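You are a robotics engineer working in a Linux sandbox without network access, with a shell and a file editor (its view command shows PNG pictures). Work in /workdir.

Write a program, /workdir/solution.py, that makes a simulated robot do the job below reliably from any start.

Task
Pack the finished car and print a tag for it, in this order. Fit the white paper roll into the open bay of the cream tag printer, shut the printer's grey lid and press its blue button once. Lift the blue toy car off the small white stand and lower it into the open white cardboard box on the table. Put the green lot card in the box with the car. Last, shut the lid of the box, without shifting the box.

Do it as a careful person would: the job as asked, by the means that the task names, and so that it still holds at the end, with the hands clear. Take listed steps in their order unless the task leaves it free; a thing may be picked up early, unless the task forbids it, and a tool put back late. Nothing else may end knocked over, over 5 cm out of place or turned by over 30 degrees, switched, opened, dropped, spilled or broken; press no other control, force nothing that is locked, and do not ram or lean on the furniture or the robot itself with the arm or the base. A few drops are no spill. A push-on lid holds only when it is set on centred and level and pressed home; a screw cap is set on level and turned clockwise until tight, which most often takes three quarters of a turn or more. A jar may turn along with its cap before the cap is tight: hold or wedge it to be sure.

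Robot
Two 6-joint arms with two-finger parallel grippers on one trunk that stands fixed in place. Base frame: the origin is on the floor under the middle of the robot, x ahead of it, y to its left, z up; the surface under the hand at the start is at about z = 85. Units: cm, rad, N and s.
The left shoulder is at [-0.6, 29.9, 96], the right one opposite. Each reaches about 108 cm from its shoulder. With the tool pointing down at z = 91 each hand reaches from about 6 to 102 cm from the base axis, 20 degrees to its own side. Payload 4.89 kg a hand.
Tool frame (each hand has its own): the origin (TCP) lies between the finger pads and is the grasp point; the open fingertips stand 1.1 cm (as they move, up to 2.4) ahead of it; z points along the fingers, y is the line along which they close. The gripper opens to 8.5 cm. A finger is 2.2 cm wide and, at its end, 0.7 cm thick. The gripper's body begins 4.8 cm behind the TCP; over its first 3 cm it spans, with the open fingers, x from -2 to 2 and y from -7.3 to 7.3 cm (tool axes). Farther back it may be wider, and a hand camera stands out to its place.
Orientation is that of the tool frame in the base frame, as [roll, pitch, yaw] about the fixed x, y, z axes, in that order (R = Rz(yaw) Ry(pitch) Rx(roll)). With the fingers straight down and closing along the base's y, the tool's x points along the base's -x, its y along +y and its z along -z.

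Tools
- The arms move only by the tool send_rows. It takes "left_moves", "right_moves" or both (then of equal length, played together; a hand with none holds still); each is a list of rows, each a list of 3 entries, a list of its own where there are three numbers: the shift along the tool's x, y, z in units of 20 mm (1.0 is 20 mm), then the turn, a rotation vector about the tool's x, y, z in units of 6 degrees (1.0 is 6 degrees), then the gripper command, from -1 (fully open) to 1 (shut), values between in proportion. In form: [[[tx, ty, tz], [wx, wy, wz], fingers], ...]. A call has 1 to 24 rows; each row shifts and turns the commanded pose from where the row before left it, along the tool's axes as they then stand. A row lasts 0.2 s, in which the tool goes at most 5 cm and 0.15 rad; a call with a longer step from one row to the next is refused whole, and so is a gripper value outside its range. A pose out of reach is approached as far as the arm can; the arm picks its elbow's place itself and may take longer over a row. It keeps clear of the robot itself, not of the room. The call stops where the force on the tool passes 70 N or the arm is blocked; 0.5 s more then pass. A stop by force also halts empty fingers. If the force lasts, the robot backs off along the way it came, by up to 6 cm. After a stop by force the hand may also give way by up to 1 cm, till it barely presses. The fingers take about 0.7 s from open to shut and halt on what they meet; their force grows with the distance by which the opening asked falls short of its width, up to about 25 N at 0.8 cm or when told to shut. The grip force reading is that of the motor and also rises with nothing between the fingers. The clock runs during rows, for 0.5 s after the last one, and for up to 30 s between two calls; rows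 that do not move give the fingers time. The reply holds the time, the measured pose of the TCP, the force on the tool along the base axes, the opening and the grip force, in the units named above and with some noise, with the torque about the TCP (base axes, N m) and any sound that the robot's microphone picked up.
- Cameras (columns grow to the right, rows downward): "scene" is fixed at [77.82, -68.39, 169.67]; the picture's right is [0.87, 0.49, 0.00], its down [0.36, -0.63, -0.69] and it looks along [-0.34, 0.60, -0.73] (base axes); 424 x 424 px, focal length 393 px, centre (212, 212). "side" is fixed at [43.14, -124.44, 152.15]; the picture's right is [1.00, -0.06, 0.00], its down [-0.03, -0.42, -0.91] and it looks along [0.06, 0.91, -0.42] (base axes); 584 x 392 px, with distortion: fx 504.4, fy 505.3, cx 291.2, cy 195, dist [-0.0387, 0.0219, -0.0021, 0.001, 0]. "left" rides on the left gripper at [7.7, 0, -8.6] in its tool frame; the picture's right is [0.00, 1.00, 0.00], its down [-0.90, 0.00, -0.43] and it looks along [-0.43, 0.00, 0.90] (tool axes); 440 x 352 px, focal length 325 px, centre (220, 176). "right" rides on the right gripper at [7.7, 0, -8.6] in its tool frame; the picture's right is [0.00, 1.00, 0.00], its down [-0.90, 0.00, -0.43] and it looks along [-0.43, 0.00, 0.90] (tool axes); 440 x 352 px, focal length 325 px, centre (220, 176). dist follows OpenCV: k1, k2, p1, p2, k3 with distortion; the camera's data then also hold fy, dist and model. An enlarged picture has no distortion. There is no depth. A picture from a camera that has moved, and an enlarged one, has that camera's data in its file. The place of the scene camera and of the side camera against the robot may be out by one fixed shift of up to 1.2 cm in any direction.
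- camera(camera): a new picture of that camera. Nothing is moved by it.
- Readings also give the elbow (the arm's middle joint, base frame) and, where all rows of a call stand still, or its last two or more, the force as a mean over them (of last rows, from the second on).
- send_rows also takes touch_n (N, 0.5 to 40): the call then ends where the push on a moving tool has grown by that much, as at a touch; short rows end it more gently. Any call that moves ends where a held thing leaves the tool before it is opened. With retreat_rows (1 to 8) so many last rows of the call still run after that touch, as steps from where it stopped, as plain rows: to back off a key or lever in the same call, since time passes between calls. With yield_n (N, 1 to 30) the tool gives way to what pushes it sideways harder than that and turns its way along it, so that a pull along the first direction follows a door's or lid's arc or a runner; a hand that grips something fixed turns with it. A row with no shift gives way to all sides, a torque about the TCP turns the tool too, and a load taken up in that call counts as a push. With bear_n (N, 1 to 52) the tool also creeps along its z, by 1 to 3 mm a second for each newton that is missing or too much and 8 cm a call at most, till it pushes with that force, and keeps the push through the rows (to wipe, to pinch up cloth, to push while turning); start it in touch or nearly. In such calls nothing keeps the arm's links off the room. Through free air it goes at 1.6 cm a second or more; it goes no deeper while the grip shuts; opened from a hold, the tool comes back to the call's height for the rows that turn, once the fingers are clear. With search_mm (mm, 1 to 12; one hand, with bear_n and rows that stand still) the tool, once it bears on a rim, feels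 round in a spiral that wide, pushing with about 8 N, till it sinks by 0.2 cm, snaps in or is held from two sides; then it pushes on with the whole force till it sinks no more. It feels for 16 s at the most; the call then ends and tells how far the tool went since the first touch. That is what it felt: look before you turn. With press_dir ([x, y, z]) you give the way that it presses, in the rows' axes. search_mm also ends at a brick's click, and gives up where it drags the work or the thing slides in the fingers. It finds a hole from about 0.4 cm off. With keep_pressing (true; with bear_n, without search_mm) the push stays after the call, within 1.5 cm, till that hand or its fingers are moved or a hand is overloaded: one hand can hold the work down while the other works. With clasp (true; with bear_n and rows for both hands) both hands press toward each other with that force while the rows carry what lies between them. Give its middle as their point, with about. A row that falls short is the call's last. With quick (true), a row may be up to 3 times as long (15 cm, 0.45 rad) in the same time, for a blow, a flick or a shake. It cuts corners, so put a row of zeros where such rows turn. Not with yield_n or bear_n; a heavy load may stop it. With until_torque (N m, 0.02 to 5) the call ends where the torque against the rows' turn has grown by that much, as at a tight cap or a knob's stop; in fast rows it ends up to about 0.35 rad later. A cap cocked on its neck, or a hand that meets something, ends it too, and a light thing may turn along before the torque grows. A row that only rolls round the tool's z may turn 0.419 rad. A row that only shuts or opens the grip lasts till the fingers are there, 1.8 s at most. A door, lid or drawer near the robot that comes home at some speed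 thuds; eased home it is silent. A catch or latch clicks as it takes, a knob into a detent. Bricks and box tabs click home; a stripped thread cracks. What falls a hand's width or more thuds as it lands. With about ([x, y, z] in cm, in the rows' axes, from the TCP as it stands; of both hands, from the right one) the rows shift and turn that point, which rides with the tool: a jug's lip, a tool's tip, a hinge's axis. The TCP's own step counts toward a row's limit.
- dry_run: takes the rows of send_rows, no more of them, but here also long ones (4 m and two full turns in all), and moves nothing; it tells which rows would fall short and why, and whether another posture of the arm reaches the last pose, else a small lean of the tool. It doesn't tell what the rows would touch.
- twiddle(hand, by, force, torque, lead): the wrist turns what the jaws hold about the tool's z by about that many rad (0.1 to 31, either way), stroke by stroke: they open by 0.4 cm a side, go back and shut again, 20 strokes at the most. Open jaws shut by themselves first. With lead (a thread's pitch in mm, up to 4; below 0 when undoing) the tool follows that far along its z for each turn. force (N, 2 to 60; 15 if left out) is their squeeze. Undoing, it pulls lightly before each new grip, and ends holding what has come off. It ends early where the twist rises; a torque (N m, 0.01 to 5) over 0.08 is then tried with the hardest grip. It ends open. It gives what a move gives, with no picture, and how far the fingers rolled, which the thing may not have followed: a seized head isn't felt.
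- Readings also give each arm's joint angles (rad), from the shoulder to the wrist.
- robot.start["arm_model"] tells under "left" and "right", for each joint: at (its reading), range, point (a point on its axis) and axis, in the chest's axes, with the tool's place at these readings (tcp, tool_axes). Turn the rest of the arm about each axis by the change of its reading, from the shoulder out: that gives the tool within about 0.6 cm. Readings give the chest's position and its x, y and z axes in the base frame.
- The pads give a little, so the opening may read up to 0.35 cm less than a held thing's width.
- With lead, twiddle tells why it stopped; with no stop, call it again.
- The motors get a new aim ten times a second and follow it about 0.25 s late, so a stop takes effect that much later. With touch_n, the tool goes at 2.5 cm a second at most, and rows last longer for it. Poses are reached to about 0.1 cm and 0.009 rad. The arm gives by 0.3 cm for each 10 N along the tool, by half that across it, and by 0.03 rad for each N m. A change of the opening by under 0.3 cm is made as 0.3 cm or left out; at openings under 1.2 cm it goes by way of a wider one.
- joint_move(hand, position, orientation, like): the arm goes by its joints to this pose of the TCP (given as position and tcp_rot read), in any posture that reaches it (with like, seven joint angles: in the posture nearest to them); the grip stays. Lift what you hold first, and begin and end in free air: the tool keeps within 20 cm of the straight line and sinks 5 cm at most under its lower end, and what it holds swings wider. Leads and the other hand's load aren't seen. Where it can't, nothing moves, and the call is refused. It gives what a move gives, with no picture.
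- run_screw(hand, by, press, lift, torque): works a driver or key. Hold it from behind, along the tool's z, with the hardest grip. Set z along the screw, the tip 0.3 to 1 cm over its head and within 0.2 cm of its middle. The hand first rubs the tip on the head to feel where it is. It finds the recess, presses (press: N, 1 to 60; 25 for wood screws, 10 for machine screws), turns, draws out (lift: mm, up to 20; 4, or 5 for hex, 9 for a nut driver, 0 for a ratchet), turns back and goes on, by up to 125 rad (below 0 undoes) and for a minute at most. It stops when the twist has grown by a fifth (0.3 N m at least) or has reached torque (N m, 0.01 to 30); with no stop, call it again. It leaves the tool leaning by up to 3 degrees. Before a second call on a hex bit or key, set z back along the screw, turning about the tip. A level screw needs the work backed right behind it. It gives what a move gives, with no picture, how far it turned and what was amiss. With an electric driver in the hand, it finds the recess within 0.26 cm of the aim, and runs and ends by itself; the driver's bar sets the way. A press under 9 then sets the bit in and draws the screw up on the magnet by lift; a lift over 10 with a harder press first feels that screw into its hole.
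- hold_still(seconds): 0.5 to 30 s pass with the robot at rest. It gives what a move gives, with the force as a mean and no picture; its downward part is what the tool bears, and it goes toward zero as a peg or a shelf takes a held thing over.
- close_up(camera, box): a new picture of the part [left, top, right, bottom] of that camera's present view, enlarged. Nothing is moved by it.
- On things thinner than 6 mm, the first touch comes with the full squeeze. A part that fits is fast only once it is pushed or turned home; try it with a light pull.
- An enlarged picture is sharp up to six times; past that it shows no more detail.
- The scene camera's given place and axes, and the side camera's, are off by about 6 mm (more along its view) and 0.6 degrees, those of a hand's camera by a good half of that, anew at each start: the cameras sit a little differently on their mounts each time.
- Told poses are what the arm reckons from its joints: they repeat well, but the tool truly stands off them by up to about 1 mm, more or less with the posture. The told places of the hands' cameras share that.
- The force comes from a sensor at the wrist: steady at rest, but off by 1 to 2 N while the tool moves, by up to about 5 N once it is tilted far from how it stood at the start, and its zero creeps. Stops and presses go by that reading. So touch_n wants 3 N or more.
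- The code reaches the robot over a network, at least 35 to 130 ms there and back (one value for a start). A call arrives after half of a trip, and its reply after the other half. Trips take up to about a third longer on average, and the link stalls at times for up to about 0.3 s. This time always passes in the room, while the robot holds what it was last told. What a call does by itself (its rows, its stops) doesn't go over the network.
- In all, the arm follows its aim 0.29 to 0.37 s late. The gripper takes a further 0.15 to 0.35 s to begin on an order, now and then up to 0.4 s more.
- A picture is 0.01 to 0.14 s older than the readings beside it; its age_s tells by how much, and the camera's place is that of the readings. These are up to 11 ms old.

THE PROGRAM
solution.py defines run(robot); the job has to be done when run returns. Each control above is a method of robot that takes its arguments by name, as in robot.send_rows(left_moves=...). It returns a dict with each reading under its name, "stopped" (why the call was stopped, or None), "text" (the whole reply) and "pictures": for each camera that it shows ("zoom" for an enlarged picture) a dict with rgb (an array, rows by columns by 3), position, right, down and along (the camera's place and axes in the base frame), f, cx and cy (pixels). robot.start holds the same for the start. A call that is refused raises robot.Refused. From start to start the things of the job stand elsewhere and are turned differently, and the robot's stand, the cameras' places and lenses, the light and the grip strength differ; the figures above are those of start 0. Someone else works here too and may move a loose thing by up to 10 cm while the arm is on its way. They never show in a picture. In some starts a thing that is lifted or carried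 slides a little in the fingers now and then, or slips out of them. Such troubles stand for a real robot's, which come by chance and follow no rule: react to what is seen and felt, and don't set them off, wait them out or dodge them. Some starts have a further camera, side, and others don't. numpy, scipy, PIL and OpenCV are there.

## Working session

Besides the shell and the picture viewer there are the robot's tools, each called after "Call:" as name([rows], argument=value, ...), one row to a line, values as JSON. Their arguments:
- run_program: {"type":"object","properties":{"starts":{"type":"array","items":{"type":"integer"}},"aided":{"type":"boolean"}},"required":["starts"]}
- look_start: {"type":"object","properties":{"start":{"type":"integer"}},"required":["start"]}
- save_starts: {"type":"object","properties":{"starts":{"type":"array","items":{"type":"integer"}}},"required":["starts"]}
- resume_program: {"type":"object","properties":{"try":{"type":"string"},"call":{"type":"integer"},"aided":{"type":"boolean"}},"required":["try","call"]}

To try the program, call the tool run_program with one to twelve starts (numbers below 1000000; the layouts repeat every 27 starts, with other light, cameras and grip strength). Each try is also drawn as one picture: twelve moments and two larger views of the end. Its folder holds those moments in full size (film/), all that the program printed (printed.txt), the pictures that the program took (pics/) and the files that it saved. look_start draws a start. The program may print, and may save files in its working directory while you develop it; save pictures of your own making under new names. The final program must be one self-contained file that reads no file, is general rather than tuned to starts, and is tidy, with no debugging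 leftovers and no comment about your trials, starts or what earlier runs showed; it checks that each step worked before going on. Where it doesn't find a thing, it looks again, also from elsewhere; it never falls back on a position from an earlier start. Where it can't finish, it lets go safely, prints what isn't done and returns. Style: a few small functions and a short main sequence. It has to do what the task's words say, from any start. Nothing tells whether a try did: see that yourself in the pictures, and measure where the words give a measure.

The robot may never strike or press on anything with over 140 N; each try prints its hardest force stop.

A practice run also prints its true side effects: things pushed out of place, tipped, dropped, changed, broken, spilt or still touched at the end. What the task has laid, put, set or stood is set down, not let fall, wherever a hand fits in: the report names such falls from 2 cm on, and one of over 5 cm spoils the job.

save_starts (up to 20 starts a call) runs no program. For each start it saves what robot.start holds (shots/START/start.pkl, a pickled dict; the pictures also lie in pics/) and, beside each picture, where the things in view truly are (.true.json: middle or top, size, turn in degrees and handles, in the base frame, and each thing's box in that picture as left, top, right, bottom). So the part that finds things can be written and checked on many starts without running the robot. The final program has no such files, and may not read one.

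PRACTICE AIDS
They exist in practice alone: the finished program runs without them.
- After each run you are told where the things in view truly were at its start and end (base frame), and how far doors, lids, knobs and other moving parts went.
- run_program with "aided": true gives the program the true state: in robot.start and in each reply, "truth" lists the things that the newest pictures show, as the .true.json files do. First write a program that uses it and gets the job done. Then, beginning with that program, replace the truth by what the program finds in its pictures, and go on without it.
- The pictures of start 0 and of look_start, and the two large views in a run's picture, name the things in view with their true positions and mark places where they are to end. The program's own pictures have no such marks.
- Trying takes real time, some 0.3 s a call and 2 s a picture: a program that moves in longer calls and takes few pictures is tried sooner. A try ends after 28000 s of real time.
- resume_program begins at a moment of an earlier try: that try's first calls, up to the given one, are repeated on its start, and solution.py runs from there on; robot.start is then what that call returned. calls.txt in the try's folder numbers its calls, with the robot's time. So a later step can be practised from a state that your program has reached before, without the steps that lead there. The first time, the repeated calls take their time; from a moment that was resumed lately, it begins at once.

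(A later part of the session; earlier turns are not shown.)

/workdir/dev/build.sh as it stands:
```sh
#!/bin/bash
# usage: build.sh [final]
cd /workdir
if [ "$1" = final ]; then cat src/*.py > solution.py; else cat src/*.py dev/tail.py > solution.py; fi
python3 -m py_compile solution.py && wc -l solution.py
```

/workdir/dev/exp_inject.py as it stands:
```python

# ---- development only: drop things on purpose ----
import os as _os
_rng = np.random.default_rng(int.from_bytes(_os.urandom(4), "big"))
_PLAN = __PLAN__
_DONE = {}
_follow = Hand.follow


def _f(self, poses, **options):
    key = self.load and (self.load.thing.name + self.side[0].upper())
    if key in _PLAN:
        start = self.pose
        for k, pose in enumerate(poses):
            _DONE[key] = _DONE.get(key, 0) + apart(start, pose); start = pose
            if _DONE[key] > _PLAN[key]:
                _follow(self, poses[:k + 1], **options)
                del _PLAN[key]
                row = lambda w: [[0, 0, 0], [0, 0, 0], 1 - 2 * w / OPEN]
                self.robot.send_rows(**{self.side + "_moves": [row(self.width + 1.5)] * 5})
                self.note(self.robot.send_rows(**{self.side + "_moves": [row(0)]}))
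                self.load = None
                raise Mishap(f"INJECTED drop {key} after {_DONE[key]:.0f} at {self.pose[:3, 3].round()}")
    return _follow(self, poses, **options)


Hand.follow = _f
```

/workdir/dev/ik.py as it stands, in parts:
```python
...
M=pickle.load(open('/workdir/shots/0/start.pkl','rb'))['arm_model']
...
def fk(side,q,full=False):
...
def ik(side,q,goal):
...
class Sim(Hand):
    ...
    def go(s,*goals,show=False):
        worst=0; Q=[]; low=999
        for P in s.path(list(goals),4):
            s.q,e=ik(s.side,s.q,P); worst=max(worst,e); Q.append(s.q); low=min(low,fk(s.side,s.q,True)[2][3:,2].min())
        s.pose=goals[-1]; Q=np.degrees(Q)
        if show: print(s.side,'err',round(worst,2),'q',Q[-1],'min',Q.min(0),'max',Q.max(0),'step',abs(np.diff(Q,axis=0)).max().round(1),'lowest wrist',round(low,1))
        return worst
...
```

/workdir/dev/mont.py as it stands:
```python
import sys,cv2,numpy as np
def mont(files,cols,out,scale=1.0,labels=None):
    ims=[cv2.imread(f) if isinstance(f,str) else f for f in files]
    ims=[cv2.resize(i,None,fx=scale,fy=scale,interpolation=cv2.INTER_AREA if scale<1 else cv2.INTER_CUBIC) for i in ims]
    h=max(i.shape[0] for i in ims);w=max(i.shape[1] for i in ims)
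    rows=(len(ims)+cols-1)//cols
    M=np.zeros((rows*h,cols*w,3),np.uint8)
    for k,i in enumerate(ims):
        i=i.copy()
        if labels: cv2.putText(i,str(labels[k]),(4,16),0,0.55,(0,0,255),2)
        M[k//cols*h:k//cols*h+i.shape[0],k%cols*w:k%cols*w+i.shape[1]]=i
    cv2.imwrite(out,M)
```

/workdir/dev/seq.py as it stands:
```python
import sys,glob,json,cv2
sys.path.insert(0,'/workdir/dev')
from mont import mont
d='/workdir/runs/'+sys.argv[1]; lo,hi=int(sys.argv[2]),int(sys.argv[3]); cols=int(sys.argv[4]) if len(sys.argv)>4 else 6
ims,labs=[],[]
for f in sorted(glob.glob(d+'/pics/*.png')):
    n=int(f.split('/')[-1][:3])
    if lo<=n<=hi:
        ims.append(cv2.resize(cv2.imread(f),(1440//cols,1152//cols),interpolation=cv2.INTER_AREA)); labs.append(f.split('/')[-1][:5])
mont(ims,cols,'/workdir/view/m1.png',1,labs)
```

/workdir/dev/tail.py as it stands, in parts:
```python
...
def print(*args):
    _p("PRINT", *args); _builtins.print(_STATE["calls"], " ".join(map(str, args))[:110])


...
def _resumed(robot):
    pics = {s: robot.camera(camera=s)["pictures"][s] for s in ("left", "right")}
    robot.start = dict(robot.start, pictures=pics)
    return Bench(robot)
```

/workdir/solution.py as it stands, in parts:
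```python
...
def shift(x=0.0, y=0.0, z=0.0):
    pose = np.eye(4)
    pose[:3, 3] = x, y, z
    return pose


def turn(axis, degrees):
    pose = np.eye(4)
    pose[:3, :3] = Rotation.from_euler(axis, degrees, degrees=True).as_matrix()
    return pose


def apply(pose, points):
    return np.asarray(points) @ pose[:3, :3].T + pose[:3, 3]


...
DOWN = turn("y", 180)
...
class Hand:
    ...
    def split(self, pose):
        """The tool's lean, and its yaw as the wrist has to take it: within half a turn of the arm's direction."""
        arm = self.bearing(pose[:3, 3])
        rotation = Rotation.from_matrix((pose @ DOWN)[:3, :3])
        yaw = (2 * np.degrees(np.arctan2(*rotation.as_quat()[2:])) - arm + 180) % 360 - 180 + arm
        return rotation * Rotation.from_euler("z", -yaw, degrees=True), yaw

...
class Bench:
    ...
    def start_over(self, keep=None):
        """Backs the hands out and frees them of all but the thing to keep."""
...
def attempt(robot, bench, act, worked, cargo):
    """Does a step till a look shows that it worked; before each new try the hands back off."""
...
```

```bash
cd /workdir && cat dev/tail.py | head -120; ls dev
```

```text
# ---- development logging (not part of the final program) ----
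import pickle as _pickle, traceback as _traceback, builtins as _builtins, sys as _sys, time as _time
np.set_printoptions(precision=2, suppress=True, linewidth=170)
_TRUTH, _PICS, _STATE, _HANDS = {}, [], {"calls": 0, "t": 0}, {}
_LOG = open("log.txt", "w")


def _p(*args):
    _builtins.print(f"[{_STATE['calls']}]", *args, file=_LOG, flush=True)


def print(*args):
    _p("PRINT", *args); _builtins.print(_STATE["calls"], " ".join(map(str, args))[:110])


def _true_pose(name):
    T = _TRUTH
    tp = lambda t, z=None, dy=0: shift(*t["centre"][:2], t["centre"][2] if z is None else z) @ turn("z", t.get("yaw", 0) + dy)
    try:
        if name == "roll": return shift(*T["tag roll"]["centre"]) @ shift(z=3)
        if name == "lying": return tp(T["tag roll"])
        if name == "printer": return shift(*T["print button"]["centre"][:2], 93.9)
        if name == "car": return tp(T["toy car"], None, 90) @ shift(1.87, 0, 2.7)
        if name == "card": return tp(T["lot card"])
        if name == "box": return tp(T["toy box"], 93.7) @ shift(0, 5.6, 0)
        if name == "screwdriver": return shift(*T["cordless screwdriver"]["centre"][:2], 105)
    except KeyError:
        return None


def _name(shape):
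    for n, S in ("roll", ROLL), ("lying", LYING_ROLL), ("printer", PRINTER), ("car", CAR), ("card", CARD), ("card", FLAT_CARD), ("card", CARD_REST), ("screwdriver", DRIVER):
        if shape is S: return n
    return "box"


def _log(tag, shape, pose, quality):
    n = _name(shape); P = _true_pose(n)
    if pose is None: return _p(f"{tag} {n}: none")
    e = "" if P is None else f"err {(inv(P) @ pose)[:3, 3]} {(heading(inv(P) @ pose) + shape.period / 2) % max(shape.period, 1e-6) - shape.period / 2:.1f}"
    _p(f"{tag} {n} q {quality:.2f} at {pose[:3, 3]} {heading(pose):.0f} {e}")


_find, _fit, _share, _sight, _reseat, _touch, _see, _attempt, _by_room = find, fit, share, Thing.sight, Hand.reseat, Hand.touch, Hand.see, attempt, by_room
_NAMES = {"roll": "tag roll", "car": "toy car", "card": "lot card"}
_MIDDLE = {"roll": (0, 0, -3), "car": (-1.87, 0, -2.7), "card": (0, 0, 0)}


def find(shape, views, *a, **k):
    r = _find(shape, views, *a, **k)
    if _sys._getframe(1).f_code.co_name != "sight": _log("find", shape, *r)
    else: _STATE["found"] = r[1]
    return r


def fit(*a):
    r = _fit(*a)
    if _sys._getframe(1).f_code.co_name != "find": _STATE["fit"] = r[1]
    return r


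def share(colour, points, views):
    r = _share(colour, points, views)
    if np.ndim(r) == 0: _p("share", colour.__name__, round(float(r), 3))
    return r


def by_room(options, room, enough=2.5):
    r = _by_room(options, room, enough)
    _p("room", len(r), "of", len(options), round(room(r[0]), 2) if r else None)
    return r


def _s(self, *views):
    _STATE["found"] = 0
    try:
        pose = _sight(self, *views)
    except Mishap:
        _p("lost", self.name, _STATE["fit"], _STATE["found"]); raise
    _log(_sys._getframe(1).f_code.co_name + f" (other {_STATE['found']:.2f})", self.shape, pose, _STATE["fit"])
    return pose


def _r(self, outline, views):
    before = self.load.seat
    try:
        _reseat(self, outline, views)
    finally:
        D = self.load.seat @ inv(before); n = self.load.thing.name
        mid = apply(self.pose @ self.load.seat, _MIDDLE[n]); true = _TRUTH.get(_NAMES[n], {})
        _p(f"reseat {n} q {_STATE['fit']:.2f} by {D[:3, 3]} pivot {np.degrees(np.arctan2(D[0, 2], D[0, 0])):.1f} middle err {(mid - true.get('centre', mid)) @ self.pose[:3, :3]} tilt {np.degrees(np.arccos(abs((self.pose @ self.load.seat)[2, 2]))):.0f} true {true.get('tilt')}")


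def _t(self, goal, force):
    r = _touch(self, goal, force); _p("touch short", round(r, 2)); return r


def _v(self, *a, **k):
    v = _see(self, *a, **k)
    _PICS[-1].update(pose=v.pose, hidden=np.packbits(v.hidden), hand_pose=self.pose, seat=self.load and self.load.seat, other=(self.other.pose, self.other.width, self.other.load and self.other.load.seat))
    return v


_lib = look_into_box


def look_into_box(bench, *a):
    v = _lib(bench, *a); _log(f"BOXMEAN{len(a)} lid {bench.lid} true {_TRUTH.get('box lid', {}).get('now')}", bench.box.shape, bench.box.pose, 0); return v


def attempt(robot, bench, act, *a):
    _p("==", act.__name__, "t", _STATE["t"], "cpu", round(_time.process_time(), 1)); _HANDS.update(left=bench.left, right=bench.right)
    return _attempt(robot, bench, act, *a)


Thing.sight, Hand.reseat, Hand.touch, Hand.see = _s, _r, _t, _v


__pycache__
base.py
boxmove.py
build.sh
edgeik.py
ends.py
exp_card.py
exp_carry.py
exp_carry2.py
exp_drag.py
exp_drop.py
exp_edge.py
exp_flat.py
exp_flat2.py
exp_inject.py
exp_roll.py
exp_turn.py
hoik.py
ik.py
inj.sh
layouts.py
lg.sh
margins.py
mkbox.py
mont.py
pics.py
plate.py
pp.py
reseat_eval.py
rl.py
seq.py
shutchk.py
slides.py
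sub.py
summ.py
t1.py
t2.py
t3.py
t4.py
t5.py
t6.py
t7.py
t8.py
t9.py
t_bright.py
t_card2.py
t_card23.py
t_clip.py
t_cover.py
t_drag.py
t_drag2.py
t_edge.py
t_false.py
t_far.py
t_green.py
t_ho.py
t_lying.py
t_mount.py
t_mount2.py
t_mount3.py
t_mount4.py
t_moved.py
t_reseat.py
t_reseat2.py
t_reseat3.py
t_wb.py
t_wb2.py
t_wb3.py
t_wrist.py
tail.py
viz.py
vload.py
```

```bash
cd /workdir && sed -n 120,200p dev/tail.py; cat dev/inj.sh; for d in runs/03[0-9]_start22 runs/041* runs/045_start68; do echo "$d: $(grep -c Trouble $d/printed.txt) | $(tail -1 $d/printed.txt | cut -c1-90)"; done; wc -l dev/exp_flat2.py dev/exp_inject.py; cat dev/exp_flat2.py | head -40
```

```text
class _Spy:
    def __init__(self, robot):
        self.robot, self.start, self.Refused, self.shown, self.seats = robot, robot.start, robot.Refused, {}, {}
        self.take(robot.start, "start")

    def take(self, reply, what):
        truth = reply.get("truth") or []
        _STATE["t"] = reply.get("t", _STATE["t"])
        held = {_NAMES[h.load.thing.name]: h for h in _HANDS.values() if h.load}
        for t in truth if isinstance(truth, list) else truth["things"]:
            if t.get("centre", t.get("top"))[1] > 70: continue
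            _TRUTH[t["name"]] = t
            if t["name"] in ("car roof", "parts tray") or any(w in t["name"] for w in ("wheel", "screw ", " screw", "cord")) and "driver" not in t["name"]: continue
            if t["name"] in held:
                s = held[t["name"]].side
                if s + "_position" in reply:
                    local = (np.array(t["centre"]) - reply[s + "_position"]) @ Rotation.from_euler("xyz", reply[s + "_tcp_rot"]).as_matrix()
                    old = self.seats.get((t["name"], s))
                    if old is None or abs(local - old).max() > 0.2:
                        self.seats[t["name"], s] = local
                        _p(f"t={reply.get('t')} SEAT {t['name']} {s} {local} z {t['centre'][2]} tilt {t.get('tilt')} w {reply[s + '_gripper_width']}", "" if old is None else "SLID")
                continue
            for s in ("left", "right"): self.seats.pop((t["name"], s), None)
            key = [*t.get("centre", t.get("top")), t.get("tilt", 0) / 10, t.get("now", 0) / 6 if "lid" in t["name"] else 0]
            old = self.shown.setdefault(t["name"], key)
            if max(abs(a - b) for a, b in zip(key, old)) > (0.05 if t["name"] == "toy box" else 0.25):
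                self.shown[t["name"]] = key
                _p(f"t={reply.get('t')} TRUTH {t['name']} {key[:3]} by {np.linalg.norm(np.subtract(key[:3], old[:3])):.1f} yaw {t.get('yaw')} tilt {t.get('tilt')} now {t.get('now')}")
        text = reply.get("text", "")
        heard = [l for l in text.split("\n") if l.startswith("heard")]
        if reply.get("stopped") or heard:
            _p(f"t={reply.get('t')} {what} stopped={(reply.get('stopped') or '').replace('the force on the tool changed by as much as was asked', 'TOUCH').split('; the commanded')[0][:170]} {heard} w={reply.get('left_gripper_width')},{reply.get('right_gripper_width')}")
        if what == "dry_run" and "every row is in reach" not in text: _p("DRY", text.replace("\n", " | ")[:300])
        if what == "send_rows" and "short" in text: _p("SHORT", [l for l in text.split("\n") if "short" in l])
        for name, pic in (reply.get("pictures") or {}).items():
            _PICS.append(dict(call=_STATE["calls"], hand=name, pic=pic, truth=dict(_TRUTH)))
        return reply

    def __getattr__(self, name):
        def call(**args):
            _STATE["calls"] += 1
            return self.take(getattr(self.robot, name)(**args), name)
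        return call


_run = run


def run(robot):
    try:
        _run(_Spy(robot))
    except Exception:
        _p(_traceback.format_exc()[-900:]); _builtins.print('EXC', _STATE['calls'], _traceback.format_exc().strip().split('\n')[-1][:160])
    _p("end t", _STATE["t"])
    _pickle.dump(_PICS, open("pics.pkl", "wb"))


def _resumed(robot):
    pics = {s: robot.camera(camera=s)["pictures"][s] for s in ("left", "right")}
    robot.start = dict(robot.start, pictures=pics)
    return Bench(robot)
#!/bin/bash
cd /workdir; dev/build.sh >/dev/null; python3 - "$1" <<'P'
import sys
open('solution.py','a').write(open('dev/exp_inject.py').read().replace('__PLAN__',sys.argv[1]))
P
runs/030_start22: 0 | EXC 61 <run_path>.Mishap: the left hand didn't get through: stopped in row 2 (left hand): 
runs/031_start22: 0 | EXC 34 <run_path>.Mishap: the left hand has no way to get there
runs/032_start22: 0 | 
runs/036_start22: 13 | 585 Not done: put the card in the box; shut the box
runs/037_start22: 1 | 360 shut_box True
runs/038_start22: 0 | EXC 73 <run_path>.Mishap: the right hand didn't get through: stopped in row 4 (right hand)
runs/039_start22: 0 | 133 shut_box True
runs/041_start40: 0 | All done.
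runs/041_start41: 1 | All done.
runs/045_start68: 8 | 349 Not done: put the card in the box; shut the box
  22 dev/exp_flat2.py
  27 dev/exp_inject.py
  49 total


def _run(robot):
    bench = _resumed(robot)
    bench.loose = [t for t in bench.loose if t not in (bench.roll, bench.car)]
    bench.start_over()
    bench.survey()
    tape = _TRUTH["tape measure"]["centre"]
    [t for t in bench.loose if "rest" in t.name][0].pose = shift(*tape[:2], 91.7) @ turn("z", 90)
    if __REACH__:
        for hand in bench.hands:
            for edge in 25, 30:
                out = []
                for spot in range(12, 53, 5):
                    card = shift(edge + 2, spot * hand.sign, 85.1) @ turn("z", -12 * hand.sign)
                    side = turn("z", 180 * (card[1, 1] * hand.sign > 0)); border = card @ side @ shift(y=3.8)
                    pads = card @ side @ shift((edge - 2.8 - border[0, 3]) / border[0, 0], 1.9, 1.7) @ turn("x", 14 - 90) @ DOWN @ shift(z=-2.4)
                    grasp = pads @ turn("z", 90 + 90 * hand.sign)
                    out.append((spot, int(hand.reaches([grasp @ shift(z=-6), grasp, shift(z=10) @ grasp]))))
                print(hand.side, edge, out)
    for act, worked, cargo in (pack_card, card_is_in, bench.card), (shut_box, box_is_shut, None):
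        print(act.__name__, attempt(robot, bench, act, worked, cargo))
```

```bash
cd /workdir && cut -c1-140 runs/045_start68/printed.txt; head -3 runs/045_start68/calls.txt; ls runs/045_start68; echo; cat dev/exp_inject.py; echo; for d in runs/04[0-7]_start*; do grep -q Trouble $d/printed.txt && echo "$d: $(grep Trouble $d/printed.txt | sed 's/.*Trouble: //' | cut -c1-42 | uniq | tr '\n' ';') => $(tail -1 $d/printed.txt | cut -c1-30)"; done
```

```text
150 Trouble: INJECTED drop cardR after 66 at [ 41.  10. 118.]
197 Trouble: the left hand has no way to get there
221 Trouble: the left hand has no way to get there
245 Trouble: the left hand has no way to get there
269 Trouble: the left hand has no way to get there
293 Trouble: the left hand has no way to get there
317 Trouble: the left hand has no way to get there
341 Trouble: the left hand has no way to get there
349 Not done: put the card in the box; shut the box
1 0.1 s camera
2 0.4 s camera
3 0.6 s dry_run
calls.txt
film
film.png
log.txt
pics
pics.pkl
printed.txt
solution.py


# ---- development only: drop things on purpose ----
import os as _os
_rng = np.random.default_rng(int.from_bytes(_os.urandom(4), "big"))
_PLAN = __PLAN__
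_DONE = {}
_follow = Hand.follow


def _f(self, poses, **options):
    key = self.load and (self.load.thing.name + self.side[0].upper())
    if key in _PLAN:
        start = self.pose
        for k, pose in enumerate(poses):
            _DONE[key] = _DONE.get(key, 0) + apart(start, pose); start = pose
            if _DONE[key] > _PLAN[key]:
                _follow(self, poses[:k + 1], **options)
                del _PLAN[key]
                row = lambda w: [[0, 0, 0], [0, 0, 0], 1 - 2 * w / OPEN]
                self.robot.send_rows(**{self.side + "_moves": [row(self.width + 1.5)] * 5})
                self.note(self.robot.send_rows(**{self.side + "_moves": [row(0)]}))
                self.load = None
                raise Mishap(f"INJECTED drop {key} after {_DONE[key]:.0f} at {self.pose[:3, 3].round()}")
    return _follow(self, poses, **options)


Hand.follow = _f

runs/040_start19: the roll slipped out of the fingers;INJECTED drop rollR after 21 at [ 68. -27.;the roll doesn't go into the bay;INJECTED drop cardR after 58 at [ 43.  -3.;the right hand didn't get through: stopped; => 617 All done.
runs/040_start2: INJECTED drop rollR after 22 at [ 75. -32.;the left hand has no way to get there; => 166 Not done: fit the roll int
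runs/040_start20: the roll is no longer in sight;INJECTED drop rollR after 16 at [ 63. -25.;INJECTED drop cardR after 5 at [ 43. -32. ;the card slipped out of the fingers;the right hand didn't get through: stopped; => 615 Not done: put the card in 
runs/040_start21: INJECTED drop rollR after 28 at [ 76. -30.;INJECTED drop cardR after 3 at [ 43. -42. ; => 333 All done.
runs/040_start24: INJECTED drop rollR after 11 at [ 58. -30.;the left hand has no way to get there; => 166 Not done: fit the roll int
runs/040_start5: INJECTED drop rollR after 30 at [ 72. -27.;the left hand has no way to get there; => 166 Not done: fit the roll int
runs/040_start7: INJECTED drop rollR after 21 at [ 68. -27.;INJECTED drop cardR after 35 at [ 44. -26.; => 320 All done.
runs/041_start41: the car slipped out of the fingers; => All done.
runs/043_start49: the roll slipped out of the fingers; => 225 All done.
runs/043_start55: the roll is no longer in sight; => 220 All done.
runs/044_start68: the card slipped out of the fingers;the card is nowhere in sight; => 855 Not done: put the card in 
runs/045_start1: INJECTED drop cardR after 75 at [ 37.   6.;something keeps the lid from shutting; => 275 Not done: shut the box
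runs/045_start14: INJECTED drop cardR after 59 at [ 42.   3.;the right hand has no way to get there; => 304 All done.
runs/045_start16: the card has moved;the right hand has no way to get there;the card is no longer in sight;INJECTED drop cardR after 74 at [ 41.  13.; => 301 All done.
runs/045_start23: INJECTED drop cardR after 67 at [ 41.   6.;something keeps the lid from shutting; => 277 Not done: shut the box
runs/045_start68: INJECTED drop cardR after 66 at [ 41.  10.;the left hand has no way to get there; => 349 Not done: put the card in 
runs/045_start8: INJECTED drop cardR after 66 at [ 41.   5.; => 173 All done.
runs/046_start78: the roll is no longer in sight; => 224 All done.
runs/047_start1007: the roll slipped out of the fingers; => All done.
```

```bash
cd /workdir && dev/build.sh >/dev/null && cat >> solution.py <<'E'


def _run(robot):
    robot.start = robot.send_rows(left_moves=[[[0, 0, 0], [0, 0, 0], -1]] * 8, right_moves=[[[0, 0, 0], [0, 0, 0], -1]] * 8)
    bench = _resumed(robot)
    bench.loose = [t for t in bench.loose if t not in (bench.roll, bench.car)]
    bench.start_over()
    for act, worked, cargo in (pack_card, card_is_in, bench.card), (shut_box, box_is_shut, None):
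        print(act.__name__, attempt(robot, bench, act, worked, cargo))
    bench.start_over()
E
sed -n 255,260p runs/025_start22/calls.txt; head -3 runs/037_start22/calls.txt; head -3 runs/039_start22/calls.txt
```

```text
255 510.0 s send_rows
256 515.1 s send_rows
257 520.6 s send_rows
258 524.1 s send_rows
259 526.1 s send_rows
260 528.0 s send_rows
1 0.0 s camera
2 0.2 s camera
3 0.5 s dry_run
1 0.0 s camera
2 0.2 s camera
3 0.5 s dry_run
```

Call:
resume_program(try="025_start22", call=258, aided=true)

```text
start 22: the program ran to its end; ended at 981 s after 237 calls; force stops 0; side effects: none; picture: runs/062_start22/film.png
truly, at the start (base frame, cm): tag roll middle [35.9, -18.5, 88.0], turned 50.0 degrees; printer lid middle [89.1, -30.5, 98.4], turned to 80.0 degrees (shut 0.0, open 105.0); print button middle [77.5, -33.9, 93.5], slid to -0.0 (shut 0.0, open 0.3); toy car middle [58.7, 29.2, 91.5], turned -35.0 degrees; toy box middle [38.1, 2.2, 89.3], turned 10.0 degrees; lot card middle [39.0, -42.0, 91.7], turned -90.0 degrees; box lid middle [36.9, 8.7, 99.8], turned to 100.0 degrees (shut 0.0, open 150.0); direction switch middle [61.6, -16.5, 103.9], slid to -0.5 (shut -0.5, open 0.5); tape measure middle [39.0, -42.0, 88.3], turned -90.0 degrees; cordless screwdriver middle [63.5, -16.5, 97.5], turned -90.0 degrees; spare wheel middle [55.7, -30.3, 86.0], turned -47.0 degrees; parts tray middle [57.5, -29.5, 86.8], turned -88.0 degrees; spare wheel middle [55.8, -26.5, 86.0], turned -82.0 degrees; spare wheel middle [59.1, -32.2, 86.0], turned -71.0 degrees; spare wheel middle [59.3, -28.1, 86.0], turned -58.0 degrees; front right wheel middle [52.9, 27.3, 89.7], turned to 0.0 degrees (shut 0.0, open 360.0)
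truly, at the end (base frame, cm): tag roll middle [84.2, -30.5, 89.2], turned -179.0 degrees; printer lid middle [85.1, -30.5, 93.9], turned to -0.0 degrees (shut 0.0, open 105.0); print button middle [77.5, -33.9, 93.5], slid to -0.0 (shut 0.0, open 0.3); toy car middle [38.0, 1.4, 88.9], turned -80.0 degrees; toy box middle [38.2, 1.9, 89.3], turned 10.0 degrees; lot card middle [42.5, 47.9, 85.0], turned 10.0 degrees; box lid middle [38.3, 1.3, 93.6], turned to -0.0 degrees (shut 0.0, open 150.0); tape measure middle [39.0, -42.0, 88.3], turned -90.0 degrees; bench scale tare button middle [54.9, -59.0, 86.9], slid to -0.0 (shut 0.0, open 0.2); bench scale middle [63.5, -53.5, 85.9], turned -90.0 degrees; spare wheel middle [55.7, -30.3, 86.0], turned -47.0 degrees; direction switch middle [61.6, -16.5, 103.9], slid to -0.5 (shut -0.5, open 0.5); car roof middle [43.2, 86.1, 93.3], turned -90.0 degrees; spare wheel middle [59.1, -32.2, 86.0], turned -71.0 degrees; rear left wheel middle [47.2, 82.4, 89.4], turned to 0.1 degrees (shut 0.0, open 360.0)
truly, parts that move: printer lid turns from 0 (shut) to 105 (open) degrees: 80 at the start, -0 to 80 on the way, -0 at the end; print button slides from 0 (shut) to 3 (open) mm: -0 at the start, -0 to 2.4 on the way, -0 at the end; box lid turns from 0 (shut) to 150 (open) degrees: 100 at the start, -0 to 100.8 on the way, -0 at the end; direction switch slides from -5 (shut) to 5 (open) mm: -5 at the start, -5 to -5 on the way, -5 at the end; front right wheel turns from 0 (shut) to 360 (open) degrees: 0 at the start, -0.1 to 0.1 on the way, 0.1 at the end; rear left wheel turns from 0 (shut) to 360 (open) degrees: 0 at the start, -3.3 to 0.2 on the way, 0.1 at the end; rear right wheel turns from 0 (shut) to 360 (open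) degrees: 0 at the start, -0.1 to 0.1 on the way, 0.1 at the end; bench scale tare button slides from 0 (shut) to 2 (open) mm: -0 at the start, -0 to -0 on the way, -0 at the end
50 Trouble: the left hand has no way to get there
74 Trouble: the left hand has no way to get there
98 Trouble: the left hand has no way to get there
122 Trouble: the left hand has no way to get there
146 Trouble: the left hand has no way to get there
170 Trouble: the left hand has no way to get there
194 Trouble: the left hand has no way to get there
218 Trouble: the left hand has no way to get there
218 pack_card False
231 shut_box True
```

```bash
cd /workdir && cut -c1-260 runs/062_start22/log.txt | sed -n 1,45p; echo; grep -n "card" runs/037_start22/log.txt | head -8 | cut -c1-200; grep -n "card" runs/039_start22/log.txt | head -5 | cut -c1-200
```

```text
[0] t=524.1 start stopped=stopped in row 15 (left hand): the held thing left the tool ['heard: thud'] w=0.0,8.51
[11] == pack_card t 535.9 cpu 1.3
[35] find printer q 0.47 at [ 77.07 -33.99  94.25] -1 err [-0.43 -0.09  0.35] -0.7
[35] find card q 0.84 at [42.24 48.02 85.11] 10 err [-0.24  0.16  0.11] -0.5
[35] find box q 0.44 at [37.07  7.65 93.7 ] 9 err [-0.12  0.26 -0.  ] -0.8
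[35] find card q 0.84 at [42.24 48.02 85.11] 10 err [-0.24  0.16  0.11] -0.5
[35] find screwdriver q 0.38 at [ 63.51 -16.43 105.  ] 0 err [0.01 0.07 0.  ] 0.0
[38] check (other 0.00) box q 0.67 at [37.02  7.42 93.7 ] 9 err [-0.21  0.04 -0.  ] -0.6
[42] check (other 0.63) box q 0.63 at [37.32  7.34 93.7 ] 10 err [ 0.08 -0.09 -0.  ] -0.3
[42] BOXMEAN2 lid 101.0 true 100.8 box q 0.00 at [37.17  7.38 93.7 ] 10 err [-0.06 -0.03 -0.  ] -0.5
[50] check (other 0.00) card q 0.86 at [42.31 47.88 85.1 ] 9 err [-0.2   0.01  0.1 ] -0.6
[50] room 0 of 48 None
[50] PRINT Trouble: the left hand has no way to get there
[62] check (other 0.00) box q 0.72 at [37.01  7.24 93.7 ] 9 err [-0.24 -0.13 -0.  ] -0.6
[66] check (other 0.00) box q 0.76 at [37.38  7.29 93.7 ] 9 err [ 0.13 -0.15 -0.  ] -0.6
[66] BOXMEAN2 lid 101.0 true 100.8 box q 0.00 at [37.2   7.27 93.7 ] 9 err [-0.06 -0.14 -0.  ] -0.6
[74] check (other 0.00) card q 0.91 at [42.29 47.84 85.1 ] 9 err [-0.22 -0.03  0.1 ] -0.5
[74] room 0 of 48 None
[74] PRINT Trouble: the left hand has no way to get there
[86] check (other 0.00) box q 0.73 at [37.01  7.25 93.7 ] 9 err [-0.24 -0.13 -0.  ] -0.8
[90] check (other 0.00) box q 0.73 at [37.34  7.31 93.7 ] 9 err [ 0.1  -0.12 -0.  ] -0.5
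[90] BOXMEAN2 lid 101.0 true 100.8 box q 0.00 at [37.18  7.28 93.7 ] 9 err [-0.07 -0.13 -0.  ] -0.7
[98] check (other 0.00) card q 0.86 at [42.31 47.89 85.1 ] 10 err [-0.19  0.02  0.1 ] -0.4
[98] room 0 of 48 None
[98] PRINT Trouble: the left hand has no way to get there
[110] check (other 0.00) box q 0.71 at [37.03  7.25 93.7 ] 9 err [-0.22 -0.13 -0.  ] -0.7
[114] check (other 0.00) box q 0.76 at [37.37  7.3  93.7 ] 9 err [ 0.12 -0.13 -0.  ] -0.5
[114] BOXMEAN2 lid 101.0 true 100.8 box q 0.00 at [37.2   7.28 93.7 ] 9 err [-0.05 -0.13 -0.  ] -0.6
[122] check (other 0.00) card q 0.87 at [42.32 47.9  85.1 ] 10 err [-0.18  0.03  0.1 ] -0.3
[122] room 0 of 48 None
[122] PRINT Trouble: the left hand has no way to get there
[134] check (other 0.00) box q 0.72 at [37.04  7.24 93.7 ] 9 err [-0.22 -0.14 -0.  ] -0.7
[138] check (other 0.00) box q 0.75 at [37.36  7.28 93.7 ] 10 err [ 0.11 -0.15 -0.  ] -0.4
[138] BOXMEAN2 lid 101.0 true 100.8 box q 0.00 at [37.2   7.26 93.7 ] 9 err [-0.06 -0.15 -0.  ] -0.5
[146] check (other 0.00) card q 0.87 at [42.29 47.87 85.1 ] 9 err [-0.22  0.01  0.1 ] -0.8
[146] room 0 of 48 None
[146] PRINT Trouble: the left hand has no way to get there
[158] check (other 0.00) box q 0.69 at [37.01  7.25 93.7 ] 9 err [-0.24 -0.12 -0.  ] -0.6
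[162] check (other 0.00) box q 0.75 at [37.34  7.29 93.7 ] 10 err [ 0.09 -0.14 -0.  ] -0.5
[162] BOXMEAN2 lid 101.0 true 100.8 box q 0.00 at [37.18  7.27 93.7 ] 9 err [-0.07 -0.13 -0.  ] -0.5
[170] check (other 0.00) card q 0.86 at [42.29 47.89 85.1 ] 10 err [-0.21  0.03  0.1 ] -0.0
[170] room 0 of 48 None
[170] PRINT Trouble: the left hand has no way to get there
[182] check (other 0.00) box q 0.73 at [37.03  7.27 93.7 ] 9 err [-0.21 -0.11 -0.  ] -0.6
[186] check (other 0.00) box q 0.77 at [37.38  7.28 93.7 ] 10 err [ 0.12 -0.16 -0.  ] -0.5

2:[33] find card q 0.68 at [ 32.72 -42.26  85.18] 86 err [-0.04  0.01  0.18] 0.4
4:[33] find card q 0.68 at [ 32.72 -42.26  85.18] 86 err [-0.04  0.01  0.18] 0.4
28:[69] == pack_card t 742.6 cpu 8.3
32:[85] check (other 0.76) card q 0.76 at [ 32.7  -42.21  85.1 ] 87 err [-0.09 -0.01  0.1 ] 0.7
36:[90] t=803.3 TRUTH lot card [29.9, -39.2, 85.0] by 4.2 yaw -104.0 tilt 180 now None
37:[94] check (other 0.78) card q 0.78 at [ 29.85 -39.14  85.1 ] 76 err [-0.15 -0.09  0.1 ] 0.2
41:[99] t=827.5 TRUTH lot card [28.9, -34.9, 85.0] by 4.4 yaw -109.0 tilt 180 now None
42:[103] check (other 0.73) card q 0.73 at [ 28.87 -34.78  85.1 ] 71 err [-0.1  -0.06  0.1 ] 0.0
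2:[33] find card q 0.69 at [ 32.73 -42.28  85.19] 86 err [-0.02  0.03  0.19] 0.1
4:[33] find card q 0.69 at [ 32.73 -42.28  85.19] 86 err [-0.02  0.03  0.19] 0.1
6:[33] == pack_card t 741.7 cpu 5.9
10:[49] check (other 0.77) card q 0.77 at [ 32.71 -42.2   85.1 ] 87 err [-0.11  0.01  0.1 ] 0.6
14:[54] t=795.8 TRUTH lot card [30.5, -36.8, 85.0] by 5.9 yaw -100.0 tilt 180 now None
```

```bash
cd /workdir && python3 dev/seq.py 062_start22 0 52 5; ls runs/062_start22/pics | grep png | head -20 | tr '\n' ' '
```

```text
302_left.png 303_right.png 304_left.png 305_right.png 316_left.png 319_left.png 322_left.png 325_left.png 329_right.png 332_right.png 335_right.png 340_left.png 344_left.png 350_left.png 353_left.png 365_left.png 370_left.png 375_left.png 378_left.png 391_left.png Traceback (most recent call last):
  File "/workdir/dev/seq.py", line 10, in <module>
    mont(ims,cols,'/workdir/view/m1.png',1,labs)
    ~~~~^^^^^^^^^^^^^^^^^^^^^^^^^^^^^^^^^^^^^^^^
  File "/workdir/dev/mont.py", line 5, in mont
    h=max(i.shape[0] for i in ims);w=max(i.shape[1] for i in ims)
ValueError: max() iterable argument is empty
```

View /workdir/view/m1.png

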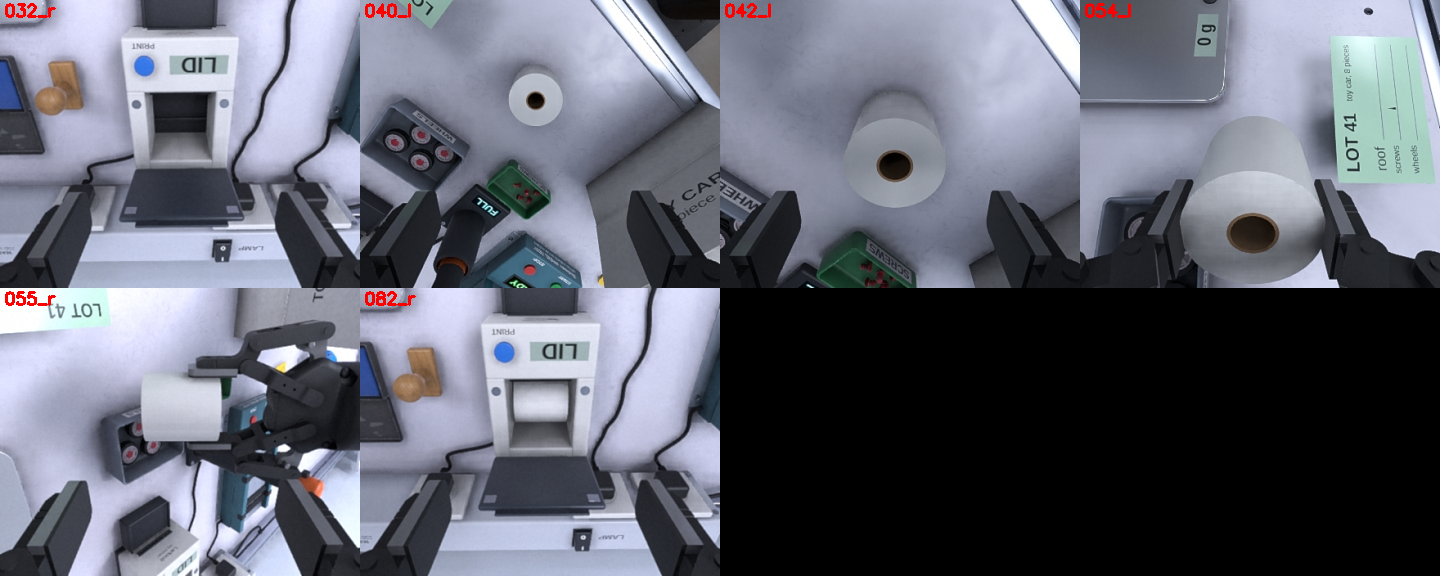

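```bash
cd /workdir && cp old/final059.py solution.py; grep -h "^[0-9]* left 2\|^[0-9]* left 3\|^[0-9]* right 2\|^[0-9]* right 3" runs/0[23]*/printed.txt | cut -c1-150; cat dev/edgeik.py | head -50; cat dev/ik.py | head -60; grep -n "table\b\|edge" runs/037_start22/log.txt | head -3
```

```text
42 left 25 [(12, 0), (17, 1), (22, 1), (27, 1), (32, 1), (37, 1), (42, 0), (47, 0), (52, 0)]
51 left 30 [(12, 0), (17, 1), (22, 1), (27, 1), (32, 1), (37, 0), (42, 0), (47, 0), (52, 0)]
60 right 25 [(12, 0), (17, 1), (22, 1), (27, 1), (32, 1), (37, 1), (42, 0), (47, 0), (52, 0)]
69 right 30 [(12, 0), (17, 1), (22, 1), (27, 1), (32, 1), (37, 0), (42, 0), (47, 0), (52, 0)]
exec(open('/workdir/dev/ik.py').read().split("if __name__")[0])
for side in ('left','right'):
  for skew in (10,):
    for flip in (0,180):
      for y in (-20,-10,0,10,20,30,40,50):
        h=Sim(side); s=h.sign
        h.go(*h.way(shift(42,52*s,122)@DOWN))
        yaw=skew if s==-1 else 180-skew
        g=shift(22.2,y*s,87)@turn('z',yaw)@turn('x',-72)@DOWN@turn('z',flip)@shift(z=-2.4)
        if apply(g,(7.7,0,-8.6))[0]>20: continue
        e=h.go(*h.way(g@shift(z=-6)),g)
        T,w,p=fk(side,h.q,True)
        print(side,flip,y*s,'err',round(e,2),'tw',round(h.twist(g)),'q',np.degrees(h.q).round(0),'sh',p[1],'el',p[2],'w',p[3],p[4],p[5])
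# offline arm model (design aid)
import pickle,glob,sys
for f in sorted(glob.glob('/workdir/src/[a-d]_*.py')): exec(open(f).read())
np.set_printoptions(precision=1,suppress=True,linewidth=170)
M=pickle.load(open('/workdir/shots/0/start.pkl','rb'))['arm_model']
J=[0,1,3,4,5,6]
def fk(side,q,full=False):
    m=M[side]; T=shift(z=96); axes=[];pts=[]
    for j,a in zip(J,q):
        p=np.array(m['point'][j]); w=np.array(m['axis'][j]); w=w/np.linalg.norm(w)
        axes.append(T[:3,:3]@w); pts.append(apply(T,p))
        R=np.eye(4); R[:3,:3]=Rotation.from_rotvec(w*(a-m['at'][j])).as_matrix()
        T=T@shift(*p)@R@shift(*-p)
    E=shift(*m['tcp']); E[:3,:3]=Rotation.from_matrix(np.transpose(m['tool_axes'])).as_matrix()
    return (T@E,np.array(axes),np.array(pts)) if full else T@E
def ik(side,q,goal):
    lo,hi=np.array([M[side]['range'][j] for j in J]).T
    for _ in range(25):
        T,w,p=fk(side,q,True)
        e=np.r_[(goal-T)[:3,3],20*Rotation.from_matrix(goal[:3,:3]@T[:3,:3].T).as_rotvec()]
        if abs(e).max()<0.02: break
        A=np.vstack([np.cross(w,T[:3,3]-p).T,20*w.T])
        d=np.linalg.solve(A.T@A+0.5*np.eye(6),A.T@e); q=np.clip(q+d*min(1,0.3/abs(d).max()),lo,hi)
    return q,abs(e).max()
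class Sim(Hand):
    def __init__(s,side):
        s.side=side; s.sign=1 if side=='left' else -1; s.q=np.array([M[side]['at'][j] for j in J]); s.pose=fk(side,s.q); s.load=None; s.width=8.5
    def go(s,*goals,show=False):
        worst=0; Q=[]; low=999
        for P in s.path(list(goals),4):
            s.q,e=ik(s.side,s.q,P); worst=max(worst,e); Q.append(s.q); low=min(low,fk(s.side,s.q,True)[2][3:,2].min())
        s.pose=goals[-1]; Q=np.degrees(Q)
        if show: print(s.side,'err',round(worst,2),'q',Q[-1],'min',Q.min(0),'max',Q.max(0),'step',abs(np.diff(Q,axis=0)).max().round(1),'lowest wrist',round(low,1))
        return worst
if __name__=='__main__':
    for z,yaw in (122,-135),(122,-125):
        r,l=Sim('right'),Sim('left')
        pick=shift(39,-37,91.7)@turn('z',-90)@shift(0,1.9,1.3)@turn('x',-72)@DOWN@shift(z=-2.4)
        r.go(*r.way(pick),show=True)
        give=shift(52,-16,z)@turn('z',yaw)@turn('x',-90)@DOWN
        r.go(*r.way(give),show=True); print(fk('right',r.q,True)[2])
        for flip in 'x','y':
            l=Sim('left'); l.go(*l.way(shift(42,52,122)@DOWN)); take=give@shift(z=9.5)@turn(flip,180)
            l.go(*l.way(take@shift(z=-7)),take,show=True); print(fk('left',l.q,True)[2].tolist().__len__(),fk('left',l.q,True)[2][2:])
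            l.go(take@shift(z=-7)); l.go(*l.way(shift(42,10,116)@DOWN),show=True)
```

```bash
cd /workdir && python3 dev/seq.py 062_start22 314 354 4
```

```text
(no output)
```

View /workdir/view/m1.png

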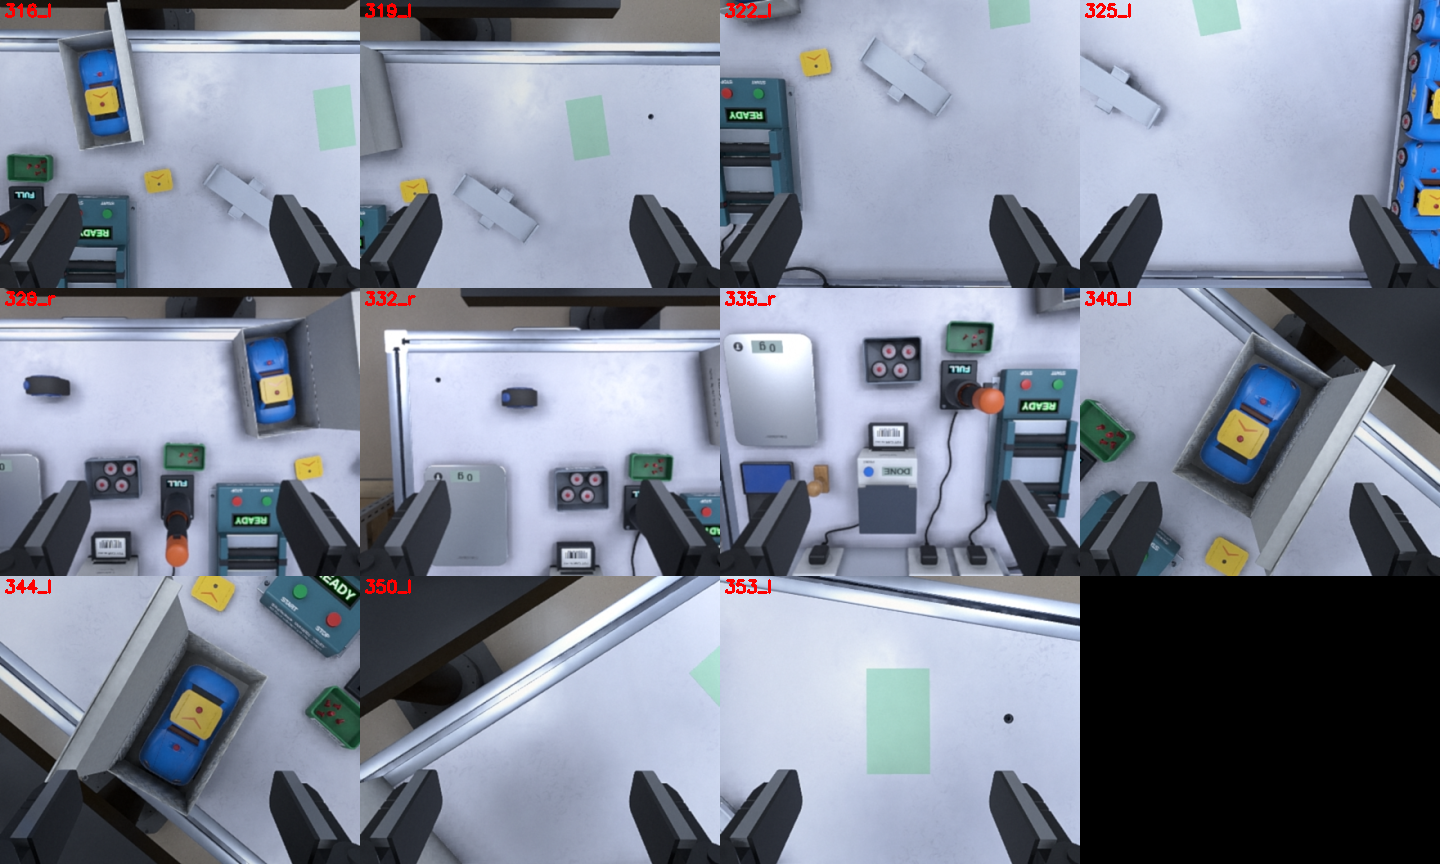

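```bash
cd /workdir && cat > dev/edgeik2.py <<'E'
exec(open('/workdir/dev/ik.py').read().split("if __name__")[0])
print(np.degrees([M['left']['range'][j] for j in J]).round(0).tolist())
for side in ('left',):
  for edge in 25,30:
    for way in (-1,):
      for y in (15,25,35,45,55,65):
        h=Sim(side); s=h.sign*way
        h.go(*h.way(shift(42,52*h.sign,122)@DOWN))
        card=shift(edge+2,y*h.sign,85.1)@turn('z',-12*s)
        sd=turn('z',180*(card[1,1]*s>0)); border=card@sd@shift(y=3.8)
        pads=card@sd@shift((edge-2.8-border[0,3])/border[0,0],1.9,1.7)@turn('x',14-90)@DOWN@shift(z=-2.4)
        g=pads@turn('z',90+90*s)
        e=h.go(*h.way(g@shift(z=-6)),g)
        T,w,p=fk(side,h.q,True)
        print(side,edge,way,y,'err',round(e,2),'cam',apply(g,(7.7,0,-8.6)),'q',np.degrees(h.q).round(0),'el',p[2],'w',p[3],p[4],p[5])
E
python3 dev/edgeik2.py; grep -n "^def pinch" -A75 solution.py | grep -n "sign" | cut -c1-200
```

```text
[[-170.0, 170.0], [-95.0, 112.0], [2.0, 164.0], [-66.0, 273.0], [-170.0, 170.0], [-175.0, 175.0]]
left 25 -1 15 err 2.38 cam [12.8 24.8 89.5] q [-100.  -93.  164.   -1.   90.  -91.] el [14.1  0.3 93.5] w [  7.6  36.8 106.5] [ 20.1  39.  106.5] [21.2 32.8 93.8]
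left 25 -1 25 err 4.19 cam [12.8 34.8 89.5] q [-107.  -36.  164.   58.   94.  -91.] el [ 13.9  18.1 130.2] w [  5.   47.8 106.3] [ 17.2  51.4 106.3] [18.1 45.5 93.5]
left 25 -1 35 err 0.02 cam [12.8 44.8 89.5] q [-97.  -2. 157.  79.  85. -89.] el [  6.8  40.9 138.5] w [  4.9  57.3 102.9] [ 17.5  58.8 102.9] [19.2 51.8 90.8]
left 25 -1 45 err 0.01 cam [12.8 54.8 89.5] q [-94.  11. 142.  77.  83. -88.] el [  6.1  49.9 137.8] w [  4.7  67.9 102.9] [ 17.4  68.8 102.9] [19.2 61.8 90.8]
left 25 -1 55 err 0.01 cam [12.8 64.8 89.5] q [-93.  20. 127.  71.  81. -88.] el [  5.9  56.8 135.8] w [  4.7  78.1 102.9] [ 17.4  78.8 102.9] [19.2 71.8 90.8]
left 25 -1 65 err 0.02 cam [12.8 74.8 89.5] q [-93.  30. 110.  64.  81. -88.] el [  5.8  63.  132.9] w [  4.6  88.2 102.9] [ 17.3  88.8 102.9] [19.2 81.8 90.8]
left 30 -1 15 err 3.01 cam [17.8 24.8 89.5] q [-53. -23. 164.  77.  43. -74.] el [ -3.3  28.6 135.2] w [ 11.5  48.1 104.6] [ 21.6  40.4 104.6] [26.3 34.5 92.7]
left 30 -1 25 err 0.02 cam [17.8 34.8 89.5] q [-76. -10. 163.  79.  64. -83.] el [  4.8  34.7 137.9] w [  9.3  51.8 102.9] [ 21.6  48.7 102.9] [24.2 41.8 90.8]
left 30 -1 35 err 0.02 cam [17.8 44.8 89.5] q [-82.   3. 152.  80.  71. -85.] el [  7.   44.1 138.4] w [  9.3  60.5 102.9] [ 21.9  58.7 102.9] [24.2 51.8 90.8]
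left 30 -1 45 err 0.02 cam [17.8 54.8 89.5] q [-85.  13. 139.  76.  73. -86.] el [  7.6  51.4 137.4] w [  9.3  69.9 102.9] [ 22.   68.7 102.9] [24.2 61.8 90.8]
left 30 -1 55 err 0.01 cam [17.8 64.8 89.5] q [-86.  22. 124.  71.  74. -86.] el [  7.8  57.8 135.4] w [  9.4  79.6 102.9] [ 22.   78.7 102.9] [24.2 71.8 90.8]
left 30 -1 65 err 0.02 cam [17.8 74.8 89.5] q [-87.  31. 108.  63.  75. -86.] el [  7.9  63.7 132.5] w [  9.4  89.5 102.9] [ 22.1  88.7 102.9] [24.2 81.8 90.8]
4:870-    grasp = pads @ turn("z", 90 + 90 * hand.sign)
28:894-    strip = np.concatenate([line((x, 15 * hand.sign, TABLE), (x, 35 * hand.sign, TABLE)) for x in (0, 1.8, 2.8, 4.3)])
29:895-    view, xs = hand.look_down((32, 25 * hand.sign, TABLE)), np.arange(21, 38, 0.1)
39:905-        poses, wrist = hand.path(route, 5, route[0]), shift(edge, route[-1][1, 3] - 18 * hand.sign, TABLE)
45:911-    spots = sorted(np.arange(19, 35, 5) * hand.sign, key=lambda spot: abs(spot - y))
46:912-    ways = [[start, *(shift(u - x, v - y) @ start for u, v in (bend, (front, spot))), shift(edge + 2, spot, z) @ turn("z", -12 * hand.sign)]
74:940-    side = turn("z", 180 * (card.pose[1, 1] * hand.sign > 0))
```

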